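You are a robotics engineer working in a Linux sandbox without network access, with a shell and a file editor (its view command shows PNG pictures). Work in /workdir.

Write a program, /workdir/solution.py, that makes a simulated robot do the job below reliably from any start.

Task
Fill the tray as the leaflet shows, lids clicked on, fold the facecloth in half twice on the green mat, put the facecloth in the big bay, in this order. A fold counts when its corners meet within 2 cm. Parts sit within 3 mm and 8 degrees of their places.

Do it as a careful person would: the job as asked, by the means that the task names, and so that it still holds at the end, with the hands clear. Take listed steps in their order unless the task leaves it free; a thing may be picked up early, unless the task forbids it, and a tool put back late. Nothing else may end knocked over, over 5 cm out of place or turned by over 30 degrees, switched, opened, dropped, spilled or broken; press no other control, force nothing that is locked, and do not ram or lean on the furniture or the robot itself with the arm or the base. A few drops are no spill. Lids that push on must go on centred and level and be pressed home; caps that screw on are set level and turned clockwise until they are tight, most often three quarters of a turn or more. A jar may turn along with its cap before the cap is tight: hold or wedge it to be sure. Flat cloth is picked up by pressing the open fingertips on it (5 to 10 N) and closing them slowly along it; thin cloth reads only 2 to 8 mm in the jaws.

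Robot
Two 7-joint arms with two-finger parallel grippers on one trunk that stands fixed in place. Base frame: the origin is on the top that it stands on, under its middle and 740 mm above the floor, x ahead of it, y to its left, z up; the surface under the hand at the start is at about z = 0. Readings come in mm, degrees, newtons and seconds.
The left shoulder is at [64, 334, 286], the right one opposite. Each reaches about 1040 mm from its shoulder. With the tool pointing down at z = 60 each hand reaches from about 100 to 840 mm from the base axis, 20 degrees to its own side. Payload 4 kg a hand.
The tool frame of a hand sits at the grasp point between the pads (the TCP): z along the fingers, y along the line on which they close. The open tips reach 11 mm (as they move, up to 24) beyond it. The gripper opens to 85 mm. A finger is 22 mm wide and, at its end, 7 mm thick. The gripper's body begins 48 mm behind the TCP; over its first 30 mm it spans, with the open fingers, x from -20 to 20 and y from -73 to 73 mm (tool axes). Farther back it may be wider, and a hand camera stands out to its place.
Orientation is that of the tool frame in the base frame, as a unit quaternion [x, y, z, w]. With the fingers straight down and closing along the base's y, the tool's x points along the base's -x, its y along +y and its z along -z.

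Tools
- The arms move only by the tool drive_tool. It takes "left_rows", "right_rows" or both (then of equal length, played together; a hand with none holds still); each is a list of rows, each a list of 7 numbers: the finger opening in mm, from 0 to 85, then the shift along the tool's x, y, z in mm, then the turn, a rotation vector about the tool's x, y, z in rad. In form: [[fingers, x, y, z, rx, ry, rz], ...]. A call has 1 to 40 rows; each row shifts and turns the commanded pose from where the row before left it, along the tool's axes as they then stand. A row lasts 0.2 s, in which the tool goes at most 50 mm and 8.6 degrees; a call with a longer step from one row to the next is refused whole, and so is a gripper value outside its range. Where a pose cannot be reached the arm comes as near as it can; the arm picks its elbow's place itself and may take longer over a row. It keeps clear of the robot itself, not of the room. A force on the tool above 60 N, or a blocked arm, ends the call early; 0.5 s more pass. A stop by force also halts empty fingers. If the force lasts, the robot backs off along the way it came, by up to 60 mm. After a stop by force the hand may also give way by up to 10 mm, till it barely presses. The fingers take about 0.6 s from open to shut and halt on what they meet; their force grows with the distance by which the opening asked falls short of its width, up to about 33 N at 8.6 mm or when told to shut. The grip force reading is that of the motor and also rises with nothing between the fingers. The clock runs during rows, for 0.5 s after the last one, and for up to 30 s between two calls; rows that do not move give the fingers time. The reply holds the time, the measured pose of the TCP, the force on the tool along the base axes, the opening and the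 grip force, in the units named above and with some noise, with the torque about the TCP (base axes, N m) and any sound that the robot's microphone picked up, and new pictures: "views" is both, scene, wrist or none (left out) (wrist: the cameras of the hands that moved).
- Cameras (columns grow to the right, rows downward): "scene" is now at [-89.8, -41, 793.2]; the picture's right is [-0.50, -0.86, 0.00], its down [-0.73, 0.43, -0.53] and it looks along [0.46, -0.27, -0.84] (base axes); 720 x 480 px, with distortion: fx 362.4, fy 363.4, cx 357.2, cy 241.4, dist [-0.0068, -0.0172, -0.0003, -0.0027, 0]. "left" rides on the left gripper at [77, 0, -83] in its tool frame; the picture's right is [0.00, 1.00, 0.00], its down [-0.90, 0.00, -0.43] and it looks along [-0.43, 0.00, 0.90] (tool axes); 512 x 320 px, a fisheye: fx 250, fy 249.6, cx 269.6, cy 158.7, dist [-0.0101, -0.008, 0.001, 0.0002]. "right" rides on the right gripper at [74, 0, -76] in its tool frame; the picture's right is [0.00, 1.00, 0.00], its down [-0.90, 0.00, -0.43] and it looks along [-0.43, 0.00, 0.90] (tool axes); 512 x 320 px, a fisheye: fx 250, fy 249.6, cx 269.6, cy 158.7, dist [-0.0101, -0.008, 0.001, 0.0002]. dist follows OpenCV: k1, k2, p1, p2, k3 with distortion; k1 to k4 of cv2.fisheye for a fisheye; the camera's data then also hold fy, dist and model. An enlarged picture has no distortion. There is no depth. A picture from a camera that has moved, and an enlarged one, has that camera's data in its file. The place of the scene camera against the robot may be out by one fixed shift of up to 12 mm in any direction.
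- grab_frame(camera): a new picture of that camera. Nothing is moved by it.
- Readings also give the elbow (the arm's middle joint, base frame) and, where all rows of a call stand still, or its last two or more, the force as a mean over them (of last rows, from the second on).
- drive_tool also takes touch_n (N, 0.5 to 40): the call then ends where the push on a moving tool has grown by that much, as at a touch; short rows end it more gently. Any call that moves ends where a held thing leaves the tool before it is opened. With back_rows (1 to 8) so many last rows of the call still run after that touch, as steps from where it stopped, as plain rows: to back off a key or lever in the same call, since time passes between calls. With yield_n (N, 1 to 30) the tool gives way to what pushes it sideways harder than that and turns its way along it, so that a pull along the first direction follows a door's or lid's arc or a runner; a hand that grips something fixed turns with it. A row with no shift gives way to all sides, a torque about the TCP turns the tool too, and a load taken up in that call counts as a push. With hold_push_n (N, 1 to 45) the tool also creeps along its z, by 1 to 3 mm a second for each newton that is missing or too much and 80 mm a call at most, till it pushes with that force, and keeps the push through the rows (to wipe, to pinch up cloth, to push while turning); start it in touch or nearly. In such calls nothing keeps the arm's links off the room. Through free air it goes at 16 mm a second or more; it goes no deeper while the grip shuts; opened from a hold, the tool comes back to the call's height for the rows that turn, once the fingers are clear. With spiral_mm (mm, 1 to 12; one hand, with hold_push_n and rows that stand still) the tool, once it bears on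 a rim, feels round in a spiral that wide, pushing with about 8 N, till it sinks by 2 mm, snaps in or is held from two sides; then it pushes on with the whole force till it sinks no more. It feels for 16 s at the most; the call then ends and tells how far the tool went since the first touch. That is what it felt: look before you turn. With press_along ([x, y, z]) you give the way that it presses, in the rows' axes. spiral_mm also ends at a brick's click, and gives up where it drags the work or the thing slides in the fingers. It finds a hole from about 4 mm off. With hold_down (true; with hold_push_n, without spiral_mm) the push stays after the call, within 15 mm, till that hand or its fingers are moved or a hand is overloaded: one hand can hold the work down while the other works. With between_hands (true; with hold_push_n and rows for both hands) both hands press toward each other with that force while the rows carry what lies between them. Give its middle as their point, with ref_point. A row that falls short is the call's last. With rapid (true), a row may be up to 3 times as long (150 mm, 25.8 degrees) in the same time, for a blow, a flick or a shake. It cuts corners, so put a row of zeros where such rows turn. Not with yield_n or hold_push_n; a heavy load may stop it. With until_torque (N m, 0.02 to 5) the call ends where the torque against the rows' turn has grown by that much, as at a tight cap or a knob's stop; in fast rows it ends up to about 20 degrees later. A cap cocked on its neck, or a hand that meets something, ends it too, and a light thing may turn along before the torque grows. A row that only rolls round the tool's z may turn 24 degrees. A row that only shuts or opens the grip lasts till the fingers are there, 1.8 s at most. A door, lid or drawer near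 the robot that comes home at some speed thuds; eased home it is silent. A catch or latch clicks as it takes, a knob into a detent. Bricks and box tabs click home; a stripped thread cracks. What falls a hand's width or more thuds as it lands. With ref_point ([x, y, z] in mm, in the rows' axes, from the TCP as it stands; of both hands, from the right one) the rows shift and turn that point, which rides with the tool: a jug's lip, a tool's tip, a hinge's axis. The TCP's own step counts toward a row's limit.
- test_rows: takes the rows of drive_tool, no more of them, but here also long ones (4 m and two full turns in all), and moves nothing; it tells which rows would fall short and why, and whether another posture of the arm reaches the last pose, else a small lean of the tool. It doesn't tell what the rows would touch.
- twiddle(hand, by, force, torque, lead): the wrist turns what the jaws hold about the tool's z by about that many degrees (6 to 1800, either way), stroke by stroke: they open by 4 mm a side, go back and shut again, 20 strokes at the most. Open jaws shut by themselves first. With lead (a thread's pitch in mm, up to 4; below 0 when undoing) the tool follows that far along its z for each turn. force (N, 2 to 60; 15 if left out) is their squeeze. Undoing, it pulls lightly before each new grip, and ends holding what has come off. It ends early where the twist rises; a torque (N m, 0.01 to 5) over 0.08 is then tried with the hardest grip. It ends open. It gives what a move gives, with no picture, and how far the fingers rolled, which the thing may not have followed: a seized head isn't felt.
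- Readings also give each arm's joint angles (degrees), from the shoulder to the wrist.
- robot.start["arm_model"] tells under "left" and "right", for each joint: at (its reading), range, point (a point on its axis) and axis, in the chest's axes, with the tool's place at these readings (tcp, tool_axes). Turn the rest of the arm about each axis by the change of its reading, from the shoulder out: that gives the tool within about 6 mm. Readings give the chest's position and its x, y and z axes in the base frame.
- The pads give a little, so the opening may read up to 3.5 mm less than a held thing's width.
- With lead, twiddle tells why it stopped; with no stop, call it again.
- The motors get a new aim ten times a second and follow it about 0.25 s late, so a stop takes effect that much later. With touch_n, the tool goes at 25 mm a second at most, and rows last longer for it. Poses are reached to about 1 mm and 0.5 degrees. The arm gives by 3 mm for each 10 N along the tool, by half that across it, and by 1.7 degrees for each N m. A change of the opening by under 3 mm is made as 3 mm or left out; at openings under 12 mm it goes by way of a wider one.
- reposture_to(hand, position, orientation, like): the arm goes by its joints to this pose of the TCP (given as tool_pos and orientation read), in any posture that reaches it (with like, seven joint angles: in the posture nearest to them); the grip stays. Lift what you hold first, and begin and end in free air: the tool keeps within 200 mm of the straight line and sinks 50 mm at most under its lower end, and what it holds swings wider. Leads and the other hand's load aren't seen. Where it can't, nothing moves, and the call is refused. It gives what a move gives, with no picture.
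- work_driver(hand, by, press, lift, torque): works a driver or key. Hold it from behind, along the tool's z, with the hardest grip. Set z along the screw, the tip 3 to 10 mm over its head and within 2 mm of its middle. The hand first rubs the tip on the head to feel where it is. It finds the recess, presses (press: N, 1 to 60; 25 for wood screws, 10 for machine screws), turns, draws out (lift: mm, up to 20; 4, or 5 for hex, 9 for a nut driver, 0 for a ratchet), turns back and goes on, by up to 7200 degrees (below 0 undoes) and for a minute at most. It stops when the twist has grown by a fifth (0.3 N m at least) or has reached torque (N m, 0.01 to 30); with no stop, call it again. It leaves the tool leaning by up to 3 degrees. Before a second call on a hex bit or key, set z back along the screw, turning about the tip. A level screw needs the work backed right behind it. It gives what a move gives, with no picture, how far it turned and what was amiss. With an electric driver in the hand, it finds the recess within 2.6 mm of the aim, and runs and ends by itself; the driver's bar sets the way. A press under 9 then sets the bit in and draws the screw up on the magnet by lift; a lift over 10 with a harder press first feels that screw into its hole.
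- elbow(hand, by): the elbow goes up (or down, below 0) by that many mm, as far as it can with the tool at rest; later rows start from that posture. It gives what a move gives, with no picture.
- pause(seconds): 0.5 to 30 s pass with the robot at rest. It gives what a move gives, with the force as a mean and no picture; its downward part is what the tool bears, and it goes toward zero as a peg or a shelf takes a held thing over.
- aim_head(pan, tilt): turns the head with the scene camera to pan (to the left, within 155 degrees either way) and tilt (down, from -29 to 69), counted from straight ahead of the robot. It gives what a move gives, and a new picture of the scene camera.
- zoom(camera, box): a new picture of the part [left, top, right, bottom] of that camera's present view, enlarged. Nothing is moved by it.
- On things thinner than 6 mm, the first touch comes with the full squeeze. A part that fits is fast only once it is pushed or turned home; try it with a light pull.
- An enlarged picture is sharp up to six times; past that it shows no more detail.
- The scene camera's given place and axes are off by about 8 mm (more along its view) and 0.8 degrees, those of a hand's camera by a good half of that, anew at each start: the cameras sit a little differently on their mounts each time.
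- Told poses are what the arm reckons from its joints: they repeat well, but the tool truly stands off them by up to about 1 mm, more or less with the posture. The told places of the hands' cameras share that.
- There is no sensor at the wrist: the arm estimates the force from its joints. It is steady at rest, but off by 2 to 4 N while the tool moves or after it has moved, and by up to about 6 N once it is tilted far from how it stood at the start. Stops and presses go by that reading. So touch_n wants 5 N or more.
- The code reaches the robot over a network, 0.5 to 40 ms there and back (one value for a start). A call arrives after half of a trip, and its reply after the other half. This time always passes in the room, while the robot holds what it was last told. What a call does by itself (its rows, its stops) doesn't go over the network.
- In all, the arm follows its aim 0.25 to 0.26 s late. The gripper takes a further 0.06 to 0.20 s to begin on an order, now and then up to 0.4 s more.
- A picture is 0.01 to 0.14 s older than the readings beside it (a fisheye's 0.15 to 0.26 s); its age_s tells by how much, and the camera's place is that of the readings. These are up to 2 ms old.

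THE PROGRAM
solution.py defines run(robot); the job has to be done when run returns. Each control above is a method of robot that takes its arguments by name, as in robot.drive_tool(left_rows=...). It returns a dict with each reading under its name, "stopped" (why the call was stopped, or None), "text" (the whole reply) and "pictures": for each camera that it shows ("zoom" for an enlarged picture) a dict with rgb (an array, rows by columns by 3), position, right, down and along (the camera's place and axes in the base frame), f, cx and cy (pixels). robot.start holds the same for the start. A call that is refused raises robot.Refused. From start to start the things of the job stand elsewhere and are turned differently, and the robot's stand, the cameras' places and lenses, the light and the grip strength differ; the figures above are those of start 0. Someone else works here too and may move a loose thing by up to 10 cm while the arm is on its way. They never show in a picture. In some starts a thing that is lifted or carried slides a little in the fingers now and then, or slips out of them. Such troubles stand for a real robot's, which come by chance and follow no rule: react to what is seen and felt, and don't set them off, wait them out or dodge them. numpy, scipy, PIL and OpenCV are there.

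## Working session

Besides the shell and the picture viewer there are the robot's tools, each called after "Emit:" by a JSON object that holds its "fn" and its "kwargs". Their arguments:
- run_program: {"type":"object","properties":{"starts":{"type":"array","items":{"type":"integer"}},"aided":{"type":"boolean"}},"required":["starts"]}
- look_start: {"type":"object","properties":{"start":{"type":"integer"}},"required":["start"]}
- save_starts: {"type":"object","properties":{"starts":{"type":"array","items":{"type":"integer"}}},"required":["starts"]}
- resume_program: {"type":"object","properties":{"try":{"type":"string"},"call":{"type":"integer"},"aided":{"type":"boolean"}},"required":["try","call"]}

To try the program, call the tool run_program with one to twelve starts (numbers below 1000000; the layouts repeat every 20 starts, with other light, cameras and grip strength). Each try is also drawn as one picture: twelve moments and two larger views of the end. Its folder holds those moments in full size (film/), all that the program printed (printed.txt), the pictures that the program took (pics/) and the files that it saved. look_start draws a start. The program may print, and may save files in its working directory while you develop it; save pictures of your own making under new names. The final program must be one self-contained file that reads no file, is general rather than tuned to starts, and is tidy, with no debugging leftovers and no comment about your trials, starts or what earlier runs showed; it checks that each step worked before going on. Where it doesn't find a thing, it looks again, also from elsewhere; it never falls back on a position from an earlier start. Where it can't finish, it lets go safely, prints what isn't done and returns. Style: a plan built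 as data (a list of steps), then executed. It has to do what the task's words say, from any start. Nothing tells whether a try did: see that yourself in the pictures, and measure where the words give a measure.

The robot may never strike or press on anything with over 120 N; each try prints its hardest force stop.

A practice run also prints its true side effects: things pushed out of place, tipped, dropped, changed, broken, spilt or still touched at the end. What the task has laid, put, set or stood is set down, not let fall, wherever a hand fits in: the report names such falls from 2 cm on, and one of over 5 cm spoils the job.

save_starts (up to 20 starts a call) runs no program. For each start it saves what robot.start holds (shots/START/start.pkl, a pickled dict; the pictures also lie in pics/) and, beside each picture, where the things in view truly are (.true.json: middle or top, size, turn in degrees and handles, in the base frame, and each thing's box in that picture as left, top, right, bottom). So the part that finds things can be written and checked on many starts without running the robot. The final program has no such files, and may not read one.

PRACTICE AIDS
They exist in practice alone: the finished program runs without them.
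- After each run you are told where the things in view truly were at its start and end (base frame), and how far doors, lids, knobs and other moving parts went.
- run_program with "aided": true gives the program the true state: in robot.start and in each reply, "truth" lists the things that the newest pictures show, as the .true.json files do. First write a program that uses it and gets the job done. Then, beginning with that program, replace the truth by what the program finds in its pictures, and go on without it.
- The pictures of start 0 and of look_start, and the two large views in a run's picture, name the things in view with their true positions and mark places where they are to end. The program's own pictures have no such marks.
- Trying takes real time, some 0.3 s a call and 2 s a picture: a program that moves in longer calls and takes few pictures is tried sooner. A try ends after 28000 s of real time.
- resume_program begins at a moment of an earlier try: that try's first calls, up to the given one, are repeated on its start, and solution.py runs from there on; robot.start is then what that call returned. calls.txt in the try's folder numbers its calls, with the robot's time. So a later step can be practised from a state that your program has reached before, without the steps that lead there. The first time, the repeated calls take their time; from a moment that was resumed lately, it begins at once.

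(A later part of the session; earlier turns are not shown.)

```bash
cd /workdir && cat src/e_bench.py
```

```text
# ---------------------------------------------------------------- what stands where

LOOKOUT_HEIGHT = 300.0
SEEN = 0.45
LOOSE_THINGS = (HOLDER, CASE, LID, BRUSH_CAP, TUBE, BALM, BALM_CAP, SOAP)


class Relief:
    """The height of what stands on the table, each thing widened by a margin."""
    CELL, ORIGIN, CELLS = 3.0, np.array([-400.0, -1200.0]), 600

    def __init__(self, bodies, margin):
        heights = np.zeros((self.CELLS, self.CELLS), np.float32)
        for shape, pose in bodies:
            for solid in shape.solids:
                cells = self.cells(pose @ solid.corners)
                window = tuple(slice(max(low - 1, 0), high + 1) for low, high in zip(cells.min(0), cells.max(0)))
                ground = np.insert(np.stack(np.mgrid[window], -1) * self.CELL + self.ORIGIN, 2, 0, -1)
                entry = solid.entry(pose.inverse @ ground, pose.inverse @ at_height(pose.at, 1e5), -self.CELL / 2)
                heights[window] = np.maximum(heights[window], 1e5 * (1 - entry))
        self.heights = cv2.dilate(heights, disc(round(margin / self.CELL)))

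    def cells(self, points):
        return np.clip(np.rint((points[..., :2] - self.ORIGIN) / self.CELL), 0, self.CELLS - 1).astype(int)

    def lift(self, points):
        """For each row of points, how far it must rise to be above everything."""
        cells = self.cells(points)
        return (self.heights[cells[..., 0], cells[..., 1]] - points[..., 2]).max(-1)


def plan_route(bench, hand, goal, load):
    """Poses that lead to the goal. A load goes round things rather than high over them, and keeps to the tray."""
    start, margin = hand.pose, 9 if load else 18
    relief = Relief(bench.others(MAT) + hand.other.bodies(), margin)
    cloud = [gripper_shape(round(opening)).crust for opening in {hand.width, max(hand.fingers, hand.width)}]
    cloud = np.vstack([*cloud, hand.wrist.crust[::2], *([load[1] @ load[0].shape.crust] if load else [])])
    shares = np.linspace(0, 1, 49)
    turns = [hand.between(start, goal)[0](share).axes for share in shares]
    vias = (start.at + goal.at) / 2 + grid(160, 80)
    if load:
        vias = np.vstack([vias[len(vias) // 2], bench.poses[TRAY] @ (grid(160, 40) * [1, 0.85, 0] + [100, -25, 0])])
    vias[:, 2] = (start.at[2] + goal.at[2]) / 2
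    tracks = []
    for via in vias:
        bend = np.clip(round(48 * norm(via - start.at) / (norm(via - start.at) + norm(goal.at - via) + 1e-6)), 1, 47)
        tracks.append(np.vstack([np.linspace(start.at, via, bend, endpoint=False), np.linspace(via, goal.at, 49 - bend)]))
    tracks = np.array(tracks)
    lifts = np.transpose([relief.lift(tracks[:, k, None] + cloud @ axes.T) for k, axes in enumerate(turns)]) + margin + 2
    routes = []
    for track, lift in zip(tracks, lifts if load else np.maximum(lifts, 0)):
        steps = np.r_[0, np.linalg.norm(np.diff(track[:, :2], axis=0), axis=1) + start.angle_to(goal) / 48]
        ramps = 1.5 * np.abs(steps.cumsum() - steps.cumsum()[:, None])
        track[:, 2] = (ndimage.maximum_filter1d(track[:, 2] + lift, 3) - ramps).max(1)
        climb = np.abs(np.diff(np.r_[start.at[2], track[:, 2], goal.at[2]])).sum()
        cost = steps.sum() + climb + 20 * max(track[:, 2].max() - max(420, start.at[2], goal.at[2]), 0)
        if load:
            beside_tray = np.any(np.abs(bench.poses[TRAY].inverse @ track)[:, :2] > [90, 150], 1)
            cost += steps @ ((track[:, 2] + (goal @ load[1]).at[2] - goal.at[2]).clip(0) * (1 + 2 * beside_tray)) / 15
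        routes.append((cost, track))
    routes = [[Pose(*entry) for entry in zip(track, turns)] for _, track in sorted(routes, key=lambda r: r[0])[:12]]
    route = next((r for r in routes if all(hand.slack(hand.drawn_in(pose)) > -4 for pose in r[::4])), routes[0])
    return [hand.drawn_in(pose) for pose in thinned([start, *route, goal])[1:-1]] + [goal]


def thinned(poses, tolerance=2.0):
    """Leaves out the poses that lie on the straight way between their neighbours."""
    points = np.array([[*pose.at, 0] for pose in poses])
    points[1:, 3] = np.cumsum([a.angle_to(b) for a, b in itertools.pairwise(poses)])
    offsets, span = points - points[0], points[-1] - points[0]
    misses = np.linalg.norm(offsets - np.clip(offsets @ unit(span), 0, norm(span))[:, None] * unit(span), axis=1)
    if misses.max() < tolerance:
        return [poses[0], poses[-1]]
    return thinned(poses[:misses.argmax() + 1]) + thinned(poses[misses.argmax():])[1:]


class Bench:
    """The robot's knowledge of the table: the pose at which each thing was last seen."""

    def __init__(self, rig):
        self.rig = rig
        self.poses = {MAST: Pose(), ARM_FOOT: Pose(at_height(rig.right.shoulder, 0))}
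        self.carriers = {}

    def note(self, thing, pose):
        """Notes a new pose; what stands in the thing has gone along with it."""
        for rider, carrier in self.carriers.items():
            if carrier is thing:
                self.poses[rider] = pose @ self.poses[thing].inverse @ self.poses[rider]
        self.poses[thing] = pose

    def others(self, *without):
        return [(thing.shape, pose) for thing, pose in self.poses.items() if thing not in without]

    def gap(self, shape, pose, without=(), limit=25.0):
        for other in self.others(*without):
            limit = gap_between(shape, pose, *other, limit)
        return limit

    def hand_gap(self, hand, pose, opening, without=(), limit=25.0):
        gripper = gripper_shape(round(opening))
        for shape, spare in ((gripper, 0), (hand.wrist, 2)):
            limit = min(limit + spare, (pose @ shape.corners)[:, 2].min())
            limit = self.gap(shape, pose, without, limit) - spare
        return limit

    def travel(self, hand, goal, load=None, speed=FAST, rest=2):
        """Takes the hand to a pose past whatever stands between; `load` is a held thing with its pose in the hand."""
        return hand.move(*plan_route(self, hand, goal, load), speed=speed, rest=rest)

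    def look_from(self, hand, point, facing=None):
        self.travel(hand, hand.leaned(point, hand.outward(point) if facing is None else facing))
        return hand.look()

    def spot(self, views, thing, middle, reach, ways=None, needed=SEEN):
        """Searches the views for a thing and notes its pose; tells whether it was there."""
        tolerance = max(1.0, thing.shape.radius / 60)
        ways = ways or turned_ways(thing, Pose(), 0, thing.period)
        own = [thing, *(rider for rider, carrier in self.carriers.items() if carrier is thing)]
        likely = (pose for pose in search(views, thing, at_height(middle, 0), reach, ways)
                  if thing is MAT or self.gap(thing.shape, pose.raised(2), own, 0) > -3)
        poses = [refine(views, thing.shape, pose, 4 * tolerance) for pose in itertools.islice(likely, 5)]
        scores = [match(views, thing, pose, tolerance=tolerance, screens=self.others(*own))[0] for pose in poses]
        log('spot', thing.name, *['%.2f' % s for s in scores], poses and terr(self.rig, thing, poses[np.argmax(scores)]))
        if max(scores, default=0) < needed:
            return False
        self.note(thing, poses[np.argmax(scores)])
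        return True


def balance_colours(view, points):
    """Sets the camera's table tint from points of which most lie on the bare table."""
    pixels = view.project(points)
    values = sample(tints(view.rgb), pixels[view.frames(pixels)])
    for radius in (0.15, 0.08, 0.05):
        near = values[np.linalg.norm((values - view.table_tint) * [1, 1, 0.12], axis=1) < radius]
        if len(near) > 20:
            view.table_tint[:] = np.median(near, 0)
    view.memo.clear()


def calibrate(views, tray, tray_known=False):
    """Corrects the camera's mount on the tray; returns the tray's pose and how well the pictures support it."""
    mount, fits = views[0].mount, []
    for shape, depth in itertools.product((TRAY.shape, Shape(*RINGS)), (0, -9, 9)):
        mount[:] = [0, 0, depth, 0, 0, 0]
        pose, _ = fit_mount(views, shape, tray, (24, 16, 8), tray_known)
        fits.append((*fit_mount(views, TRAY.shape, pose, (6, 4, 3, 2, 1, 1), tray_known), mount.copy()))
    pose, support, mount[:] = max(fits, key=lambda fit: fit[1])
    return pose, support


def find_tray(bench):
    """Finds the tray, and corrects the right camera's mount on its seats."""
    hand = bench.rig.right
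    first = hand.outward(hand.pose.at)
    for swing in (0, 30, -30, 60, 90):
        view = bench.look_from(hand, at_height(hand.shoulder + toward(first + swing) * 430, LOOKOUT_HEIGHT + 30))
        if bench.spot([view], TRAY, view.on_level(view.middle, 0), 250):
            middle = bench.poses[TRAY].at
            view = bench.look_from(hand, middle + toward(hand.outward(middle)) * 50 + UP * (LOOKOUT_HEIGHT + 30))
            balance_colours(view, middle + grid(260, 12))
            if bench.spot([view], TRAY, middle, 150):
                break
    else:
        raise StepFailed("the tray was not found")
    for _ in range(3):
        seats, views = bench.poses[TRAY] @ [0, -100, 15], []
        for roll, height in ((0, 170), (100, 160), (95, 110), (0, 100), (-95, 110)):
            hand.move(Pose(seats + UP * height, hand_axes(hand.outward(seats) + roll)), rest=2)
            views.append(hand.look(seats, 115))
        bench.poses[TRAY], support = calibrate(views, bench.poses[TRAY])
        log('mount', hand.mount, support, bench.poses[TRAY].at, bench.poses[TRAY].yaw, hand.table_tint * 100)
        if support > 0.5:
            return
    raise StepFailed("the tray's seats could not be measured")


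def find_leaflet(bench):
    """Finds the leaflet, so that the hands keep clear of it."""
    hand, tray = bench.rig.right, bench.poses[TRAY]
    views, facing_tray = [], turned_ways(LEAFLET, Pose(), tray.yaw - 45, tray.yaw + 45)
    for gaze in (115, 70, 150, 35):
        away = tray.yaw + gaze + 180
        facing = hand.outward(tray.at) + np.clip(wrap(away - hand.outward(tray.at)), -120, 120)
        bench.travel(hand, Pose(tray @ [0, -40, LOOKOUT_HEIGHT], hand_axes(facing, 35, away)))
        views.append(hand.look())
        if len(views) > 1 and bench.spot(views, LEAFLET, tray @ [0, 330, 0], 130 * len(views), facing_tray, 0.36):
            return
    raise StepFailed("the leaflet was not found")


def post_watcher(bench):
    """Sets the left hand where its camera sees the tray's seats from the side, and corrects that camera's mount."""
    hand, tray = bench.rig.left, bench.poses[TRAY]
    seats = tray @ [0, -100, 20]
    gaze = hand.outward(seats)
    for point in ([-270, 120, 170], [-250, 100, 200]):
        bench.travel(hand, Pose(tray @ point, hand_axes(gaze - 120, -24, gaze)), rest=3)
        views = [hand.look(tray.at, 260), hand.look(seats, 125), hand.look(tray @ [55, -100, 20], 65)]
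        balance_colours(views[0], tray @ [260, 0, 0] + grid(150, 10))
        _, support = calibrate(views, tray, tray_known=True)
        log('watcher', hand.mount, support, hand.table_tint * 100, hand.reading('joint angles'))
        if support > 0.4:
            return
    raise StepFailed("the left camera could not be set on the tray")


def survey(bench, facing_change=0):
    hand, tray = bench.rig.right, bench.poses[TRAY]
    lookouts = [tray @ [x, y, LOOKOUT_HEIGHT] for x, y in ((150, 110), (330, 110), (330, -110), (150, -130))]
    return [bench.look_from(hand, point, hand.outward(point) + facing_change) for point in lookouts]


def note_holder(bench, views):
    """The holder's ring is at the end where the toothbrush stands."""
    ways = [bench.poses[HOLDER] @ standing(0, 0, 0, yaw) for yaw in (0, 180)]
    pose = max(ways, key=lambda way: match(views, BRUSH, way @ standing(0, -62, 8), grid(6, 2), 2).max())
    pose = refine(views, HOLDER.shape, pose, 5)
    bench.poses.update({HOLDER: pose, BRUSH: pose @ standing(0, -62, 8), COMB: pose @ standing(0, 27, 8, 90)})
    bench.carriers.update({BRUSH: HOLDER, COMB: HOLDER})


def find_parts(bench):
    middle = bench.poses[TRAY] @ [250, 20, 0]
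    for facing_change in (0, 70, -70):
        views = survey(bench, facing_change)
        missing = [thing for thing in LOOSE_THINGS
                   if thing not in bench.poses and not bench.spot(views, thing, middle, 270 + abs(facing_change))]
        if HOLDER in bench.poses and BRUSH not in bench.poses:
            note_holder(bench, views)
        if not missing:
            return
    raise StepFailed("not found: " + ", ".join(thing.name for thing in missing))


def find_again(bench, thing):
    """Looks for a thing that is no longer where it was seen: first around that place, then everywhere."""
    hand, last = bench.rig.right, bench.poses[thing].at
    bench.carriers.pop(thing, None)
    views = []
    for roll in (-70, 70):
        facing = hand.outward(last) + roll
        views.append(bench.look_from(hand, at_height(last + toward(facing) * 40, LOOKOUT_HEIGHT), facing))
    ways = [way for z in (0, 8) for way in turned_ways(thing, standing(0, 0, z), 0, thing.period)]
    if not bench.spot(views, thing, last, 170, ways) and not bench.spot(views + survey(bench), thing, last, 400, ways):
        raise StepFailed(f"the {thing.name} was not found again")


def has_left(bench, view, thing):
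    """Whether the view plainly shows the thing's noted place without it."""
    pose = bench.poses[thing]
    points = pose @ thing.shape.cloud[::5]
    screens = bench.others(thing, TRAY)
    shown = tally(view, open_pixels(view)[None], points[unscreened(view, points, screens), None])[1].sum() / len(points)
    return shown > 0.7 and match([view], thing, pose, grid(4, 2), 2, screens).max() < 0.3


def keep_track(bench, view):
    """Finds anew the loose things that this view shows to have been moved; tells whether there were any."""
    moved = [thing for thing in LOOSE_THINGS
             if thing in bench.poses and thing not in bench.carriers and has_left(bench, view, thing)]
    for thing in moved:
        log('  MOVED', thing.name, terr(bench.rig, thing, bench.poses[thing]))
        find_again(bench, thing)
    return bool(moved)
```

```bash
cd /workdir && cat src/f_parts.py
```

```text
# ---------------------------------------------------------------- putting parts in their places

@dataclass(frozen=True)
class Seat:
    """Where a part belongs on another thing, how far it slides in, and whether it clicks home."""
    part: Thing
    base: Thing
    place: Pose
    depth: float
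    clicks: bool = False
    fall: float = 0.0

    def goals(self, bench):
        return self.part.alike(bench.poses[self.base] @ self.place)


class Stopover(Seat):
    """A place in the big bay where a part is set down, turned any way, to be gripped anew."""

    def __init__(self, part):
        super().__init__(part, TRAY, standing(0, 63, 8), depth=12, fall=4)

    def goals(self, bench):
        return [bench.poses[TRAY] @ self.place @ standing(0, 0, 0, yaw) for yaw in range(0, 360, 30)]


def opened(grip, spare):
    return min(85.0, max(13.0, grip.width + 2 * spare))


def strain(bench, hand, tool, opening, part, room):
    """How awkward a pose of the hand is; infinite where it is out of reach or hits something."""
    if hand.slack(tool.raised(15)) < 5:
        return np.inf
    gap = room
    for height in (0, 25, 50):
        gap = bench.hand_gap(hand, tool.raised(height), opening, [part], gap)
        if gap < -0.5:
            return np.inf
    return 40 * (1 - gap / room) ** 2 + 20 * max(0.6 - gap, 0) + max(abs(hand.roll(tool)) - 60, 0) * 0.05


def release_height(bench, hand, tool, opening, seat):
    """How far above its place the part must be let go for the fingers to have room."""
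    return next((h for h in np.arange(0, seat.fall, 0.5)
                 if bench.hand_gap(hand, tool.raised(h), opening, [seat.part], 2) > 1.3), seat.fall)


def plan_putting(bench, hand, seat, grip, held):
    """The strain and the hand's pose for seating a part that it holds in this way."""
    tools = [goal @ held.inverse for goal in seat.goals(bench)]
    tools = [tool.raised(release_height(bench, hand, tool, opened(grip, 2.5), seat)) for tool in tools]
    return min(((strain(bench, hand, tool, opened(grip, 2.5), seat.part, 6), tool) for tool in tools),
               key=lambda option: option[0])


def plan_taking(bench, hand, part, grip, grasp, best=np.inf):
    """The strain, the hand's pose and its opening for taking a part; where it is tight, the hand may lean or rise."""
    choice = None, None
    for pose in part.alike(bench.poses[part]):
        tips = pose @ grasp @ Pose((0, 0, tip_reach(grip.width) - 6))
        for lean in (0, 3, -3, 6, -6, 9, -9, 12, -12) if part.period else (0,):
            leaning = tips @ Pose(axes=turn([np.radians(lean), 0, 0])) @ tips.inverse @ pose @ grasp
            for spare, rise, cost in ((6, 0, 0), (2.5, 0, 14), (2, 3, 25)):
                tool, opening = leaning.raised(rise), opened(grip, spare + abs(lean) * 0.1)
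                cost += 3 * abs(lean) + 0.03 * abs(hand.roll(tool) - hand.roll(hand.pose))
                if cost < best:
                    cost += strain(bench, hand, tool, opening, part, 10)
                if cost < best:
                    best, choice = cost, (tool, opening)
    return best, *choice


def plan_grasp(bench, hand, seat):
    """The strain, the grip, its pose on the part, and the hand's pose and opening that suit taking and seating best."""
    best, choice = np.inf, (None,) * 4
    for pitch in sorted(range(-36, 37, 4), key=abs):
        for (rank, grip), flipped in itertools.product(enumerate(seat.part.grips), {False, bool(seat.part.period)}):
            grasp, cost = grip.pose(pitch, flipped), abs(pitch) + 6 * rank
            if cost < best:
                cost += plan_putting(bench, hand, seat, grip, grasp.inverse)[0]
            if cost < best:
                taking, tool, opening = plan_taking(bench, hand, seat.part, grip, grasp, best - cost)
                if tool:
                    best, choice = cost + taking, (grip, grasp, tool, opening)
    return best, *choice


def measure(bench, views, thing, reach, play=ON_TABLE, screens=()):
    """Refines a thing's noted pose in close views; tells whether it is still there."""
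    pose, screens = bench.poses[thing], [*screens, *bench.others(thing)]
    starts = [pose @ standing(0, 0, 0, yaw) for yaw in ((0, -4, 4) if thing.period and reach > 3 else (0,))]
    poses = [refine(views, thing.shape, start, reach, play, screens, Pose(pose.at)) for start in starts]
    scores = [match(views[-1:], thing, found, screens=screens)[0] for found in poses]
    log('  measure', thing.name, max(scores), off(poses[np.argmax(scores)], pose), terr(bench.rig, thing, poses[np.argmax(scores)]))
    if max(scores) < SEEN:
        return False
    bench.note(thing, poses[np.argmax(scores)])
    return True


def close_look(hand, thing, pose, spare=12):
    return hand.look(pose @ thing.shape.middle, thing.shape.radius + spare)


def both_look(rig, thing, pose, spare):
    return [close_look(hand, thing, pose, spare) for hand in (rig.left, rig.right)]


def pose_in_hand(bench, views, part, held):
    """Measures how the part sits in the fingers, starting from how it sat before."""
    tool, screens = views[-1].tool, bench.others()
    pads, expected = tool @ Pose((0, 0, tip_reach(views[-1].opening) - 6)), tool @ held
    slides = grid(16, 2)[:, [0, 2, 1]] @ pads.axes.T
    swung = [pads @ Pose(axes=turn([0, np.radians(a), 0])) @ pads.inverse @ expected for a in range(-30, 31, 3)]
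    scores = np.array([match(views, part, pose, slides, 1.5, screens) for pose in swung])
    which, slide = np.unravel_index(scores.argmax(), scores.shape)
    poses = [refine(views, part.shape, pose, 2, (3, 1, 3, 2, 3, 2), screens, pads)
             for pose in (expected, swung[which].shifted(slides[slide]))]
    kept, slid = (match(views, part, pose, tolerance=0.5, screens=screens)[0] for pose in poses)
    log('  in hand', views[-1].opening, kept, slid, off(pads.inverse @ poses[int(slid > kept + 0.02)], pads.inverse @ expected), terr(bench.rig, part, poses[int(slid > kept + 0.02)]))
    return tool.inverse @ poses[int(slid > kept + 0.02)] if max(kept, slid) > 0.35 else held


class Slipped(Exception):
    """What the hand held has left it."""


def check_hold(hand, grip):
    if hand.width < max(0.8, grip.width - 8.5):
        raise Slipped


def take(bench, hand, seat):
    """Grips the part; returns the grip and the part's pose in the hand, or None if that has to be tried anew."""
    part = seat.part
    in_holder = bench.carriers.get(part) is HOLDER
    mark = HOLDER if part is COMB and in_holder else part
    play = LOOSE if mark in bench.carriers else ON_TABLE
    top = (bench.poses[part] @ part.shape.corners)[:, 2].max()
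    views = []
    for clearance, spare, reach in ((70, 38, 6), (32, 0, 1.5)):
        _, grip, grasp, tool, opening = plan_grasp(bench, hand, seat)
        if tool is None:
            raise StepFailed(f"the {part.name} cannot be gripped where it lies")
        hand.fingers = min(opening + spare, 85.0)
        bench.travel(hand, hand.drawn_in(tool.raised(top + clearance - tool.at[2])))
        if keep_track(bench, hand.look()):
            return None
        views.append(close_look(hand, mark, bench.poses[mark]))
        relative = bench.poses[part].inverse @ tool.at
        if not measure(bench, views, mark, reach, play):
            find_again(bench, HOLDER if in_holder else part)
            return None
    tool = Pose(bench.poses[part] @ relative, tool.axes)
    above = hand.pose
    hand.move(tool, speed=SLOW, touch_n=8)
    if norm(hand.pose.at - tool.at) < 3:
        hand.settle_at(tool, 0.5)
        hand.set_fingers(max(0.0, grip.width - 12), rows=4, rest=2)
        if max(0.8, grip.width - 8.5) < hand.width < grip.width + 5:
            del bench.poses[part]
            bench.carriers.pop(part, None)
            return grip, grasp.inverse
        hand.set_fingers(opening)
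    log('  MISSED', hand.pose.at - tool.at, hand.width)
    hand.move(above, speed=STEADY)
    return None


def track_tray(bench, screens=()):
    """Measures the tray, which is loose, with both cameras; tells whether it is about where it was."""
    rig, last = bench.rig, bench.poses[TRAY]
    views = [hand.look(last @ [0, -100, 20], 125) for hand in (rig.right, rig.left)]
    hidden_by = [*screens, *bench.others(TRAY)]
    turned = [last @ standing(0, -100) @ standing(0, 0, 0, yaw) @ standing(0, 100) for yaw in (0, -2, 2)]
    scores = np.array([match(views, TRAY, pose, grid(12, 1), 1.2, hidden_by) for pose in turned])
    which, slide = np.unravel_index(scores.argmax(), scores.shape)
    bench.note(TRAY, turned[which].shifted(grid(12, 1)[slide]))
    found = measure(bench, views, TRAY, 1.5, screens=screens)
    log('  tray', scores.max(), off(bench.poses[TRAY], last))
    if found and norm(bench.poses[TRAY].at - last.at) < 4:
        return True
    if not bench.spot([rig.left.look(last.at, 300), rig.right.look()], TRAY, last.at, 130):
        raise StepFailed("the tray was not found again")
    return False


def slide_in(hand, seat, tool, fall, feel_round):
    """Lowers the part into its seat by feel; tells whether it went all the way."""
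    def short():
        return hand.pose.at[2] - tool.at[2] - fall > (6 if seat.clicks else 2)

    clicks = hand.rig.clicks
    hand.settle_at(tool.raised(seat.depth + 5), 0.3)
    for force in (7, 9, 12):
        reply = hand.move(tool.raised(fall or -0.4 * force), speed=SLOW, touch_n=force)
        log('  down', bool(reply["stopped"]), fall, hand.pose.at - tool.at, hand.force, hand.rig.clicks - clicks)
        if not short():
            break
    if short() and feel_round:
        hand.press_down(10, 3, spiral_mm=2)
        log('  SPIRAL', hand.pose.at - tool.at, hand.force)
    for force in (14, 27):
        if seat.clicks and hand.rig.clicks == clicks and not short():
            hand.move(tool.raised(-0.4 * force), speed=SLOW, touch_n=force)
            log('  press', hand.pose.at - tool.at, hand.force, hand.rig.clicks - clicks)
    return not short()


def put(bench, hand, seat, grip, held):
    """Carries the held part to its seat, or to a stopover if the seat does not suit, and lets it go there."""
    part = seat.part
    for attempt in range(7):
        check_hold(hand, grip)
        cost, tool = plan_putting(bench, hand, seat, grip, held)
        if attempt == 4 or not np.isfinite(cost):
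            seat = Stopover(part)
            cost, tool = plan_putting(bench, hand, seat, grip, held)
        bench.travel(hand, tool.raised(seat.depth + 12), (part, held), CARRYING)
        check_hold(hand, grip)
        views = both_look(bench.rig, part, hand.pose.raised(-10) @ held, 25)
        held = pose_in_hand(bench, views, part, held)
        load = [(part.shape, hand.pose @ held)]
        if not track_tray(bench, load) or (
                seat.base is not TRAY and not measure(bench, views[::-1], seat.base, 1.5, IN_SEAT, load)):
            continue
        aimed = min((goal @ held.inverse for goal in seat.goals(bench)), key=tool.angle_to)
        if aimed.angle_to(tool) > 12 or not np.isfinite(plan_putting(bench, hand, seat, grip, held)[0]):
            continue
        if slide_in(hand, seat, aimed, release_height(bench, hand, aimed, opened(grip, 2.5), seat), attempt > 1):
            bench.poses[part], bench.carriers[part] = aimed @ held, TRAY
            hand.set_fingers(opened(grip, 2.5), rows=2)
            hand.shift(UP * (part.shape.size[2] - grip.tips[2] + 15), speed=STEADY)
            return
        hand.move(aimed.raised(seat.depth + 12), speed=SLOW)
    raise StepFailed(f"the {part.name} could not be set down")


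def is_seated(bench, hand, seat):
    """Looks whether the part sits in its place."""
    part = seat.part
    if norm(bench.poses[part].at - seat.goals(bench)[0].at) > 20:
        return False
    hand.shift(UP * 45, fingers=60, rest=2)
    if not measure(bench, both_look(bench.rig, part, bench.poses[part], 15), part, 2.5, LOOSE):
        return False
    pose = bench.poses[part]
    goal = min(seat.goals(bench), key=pose.angle_to)
    log('  seated', off(pose, goal))
    return norm(pose @ part.shape.middle - goal @ part.shape.middle) < 2.4 and (
        pose.angle_to(goal) if part.period else pose.tilt) < 6


def put_in_place(bench, seat):
    hand, part = bench.rig.right, seat.part
    for _ in range(4):
        log(part.name, NCALL[0], bench.rig.readings['t'])
        direct = plan_grasp(bench, hand, seat)[0]
        via = Stopover(part)
        target = via if direct > 50 and plan_grasp(bench, hand, via)[0] + 45 < direct else seat
        log('  plan', direct, target is via)
        taken = take(bench, hand, target)
        if taken:
            try:
                put(bench, hand, target, *taken)
            except Slipped:
                log('  looks', hand.look().n, bench.rig.left.look(hand.pose.at, 200).n)
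                log('  SLIPPED', hand.pose.at, truth(bench.rig, part.name))
                bench.poses[part] = standing(*hand.pose.at[:2])
                hand.shift(UP * 60, fingers=85)
                find_again(bench, part)
                continue
            if is_seated(bench, hand, seat):
                return
    raise StepFailed(f"the {part.name} does not sit in its place")


SEATS = [
    Seat(CASE, TRAY, standing(-48, -120, 8), 7),
    Seat(SOAP, CASE, standing(0, 0, 4), 15, fall=9),
    Seat(LID, CASE, standing(0, 0, 10), 17, clicks=True),
    Seat(COMB, TRAY, standing(-44, -57, 8), 12),
    Seat(BRUSH, TRAY, standing(72, -66, 8), 26),
    Seat(BRUSH_CAP, BRUSH, standing(0, 0, 60), 59, clicks=True),
    Seat(TUBE, TRAY, standing(72, -132, 8), 14),
    Seat(BALM, TRAY, standing(30, -100, 8), 12),
    Seat(BALM_CAP, BALM, standing(0, 0, 34), 18, clicks=True),
]
```

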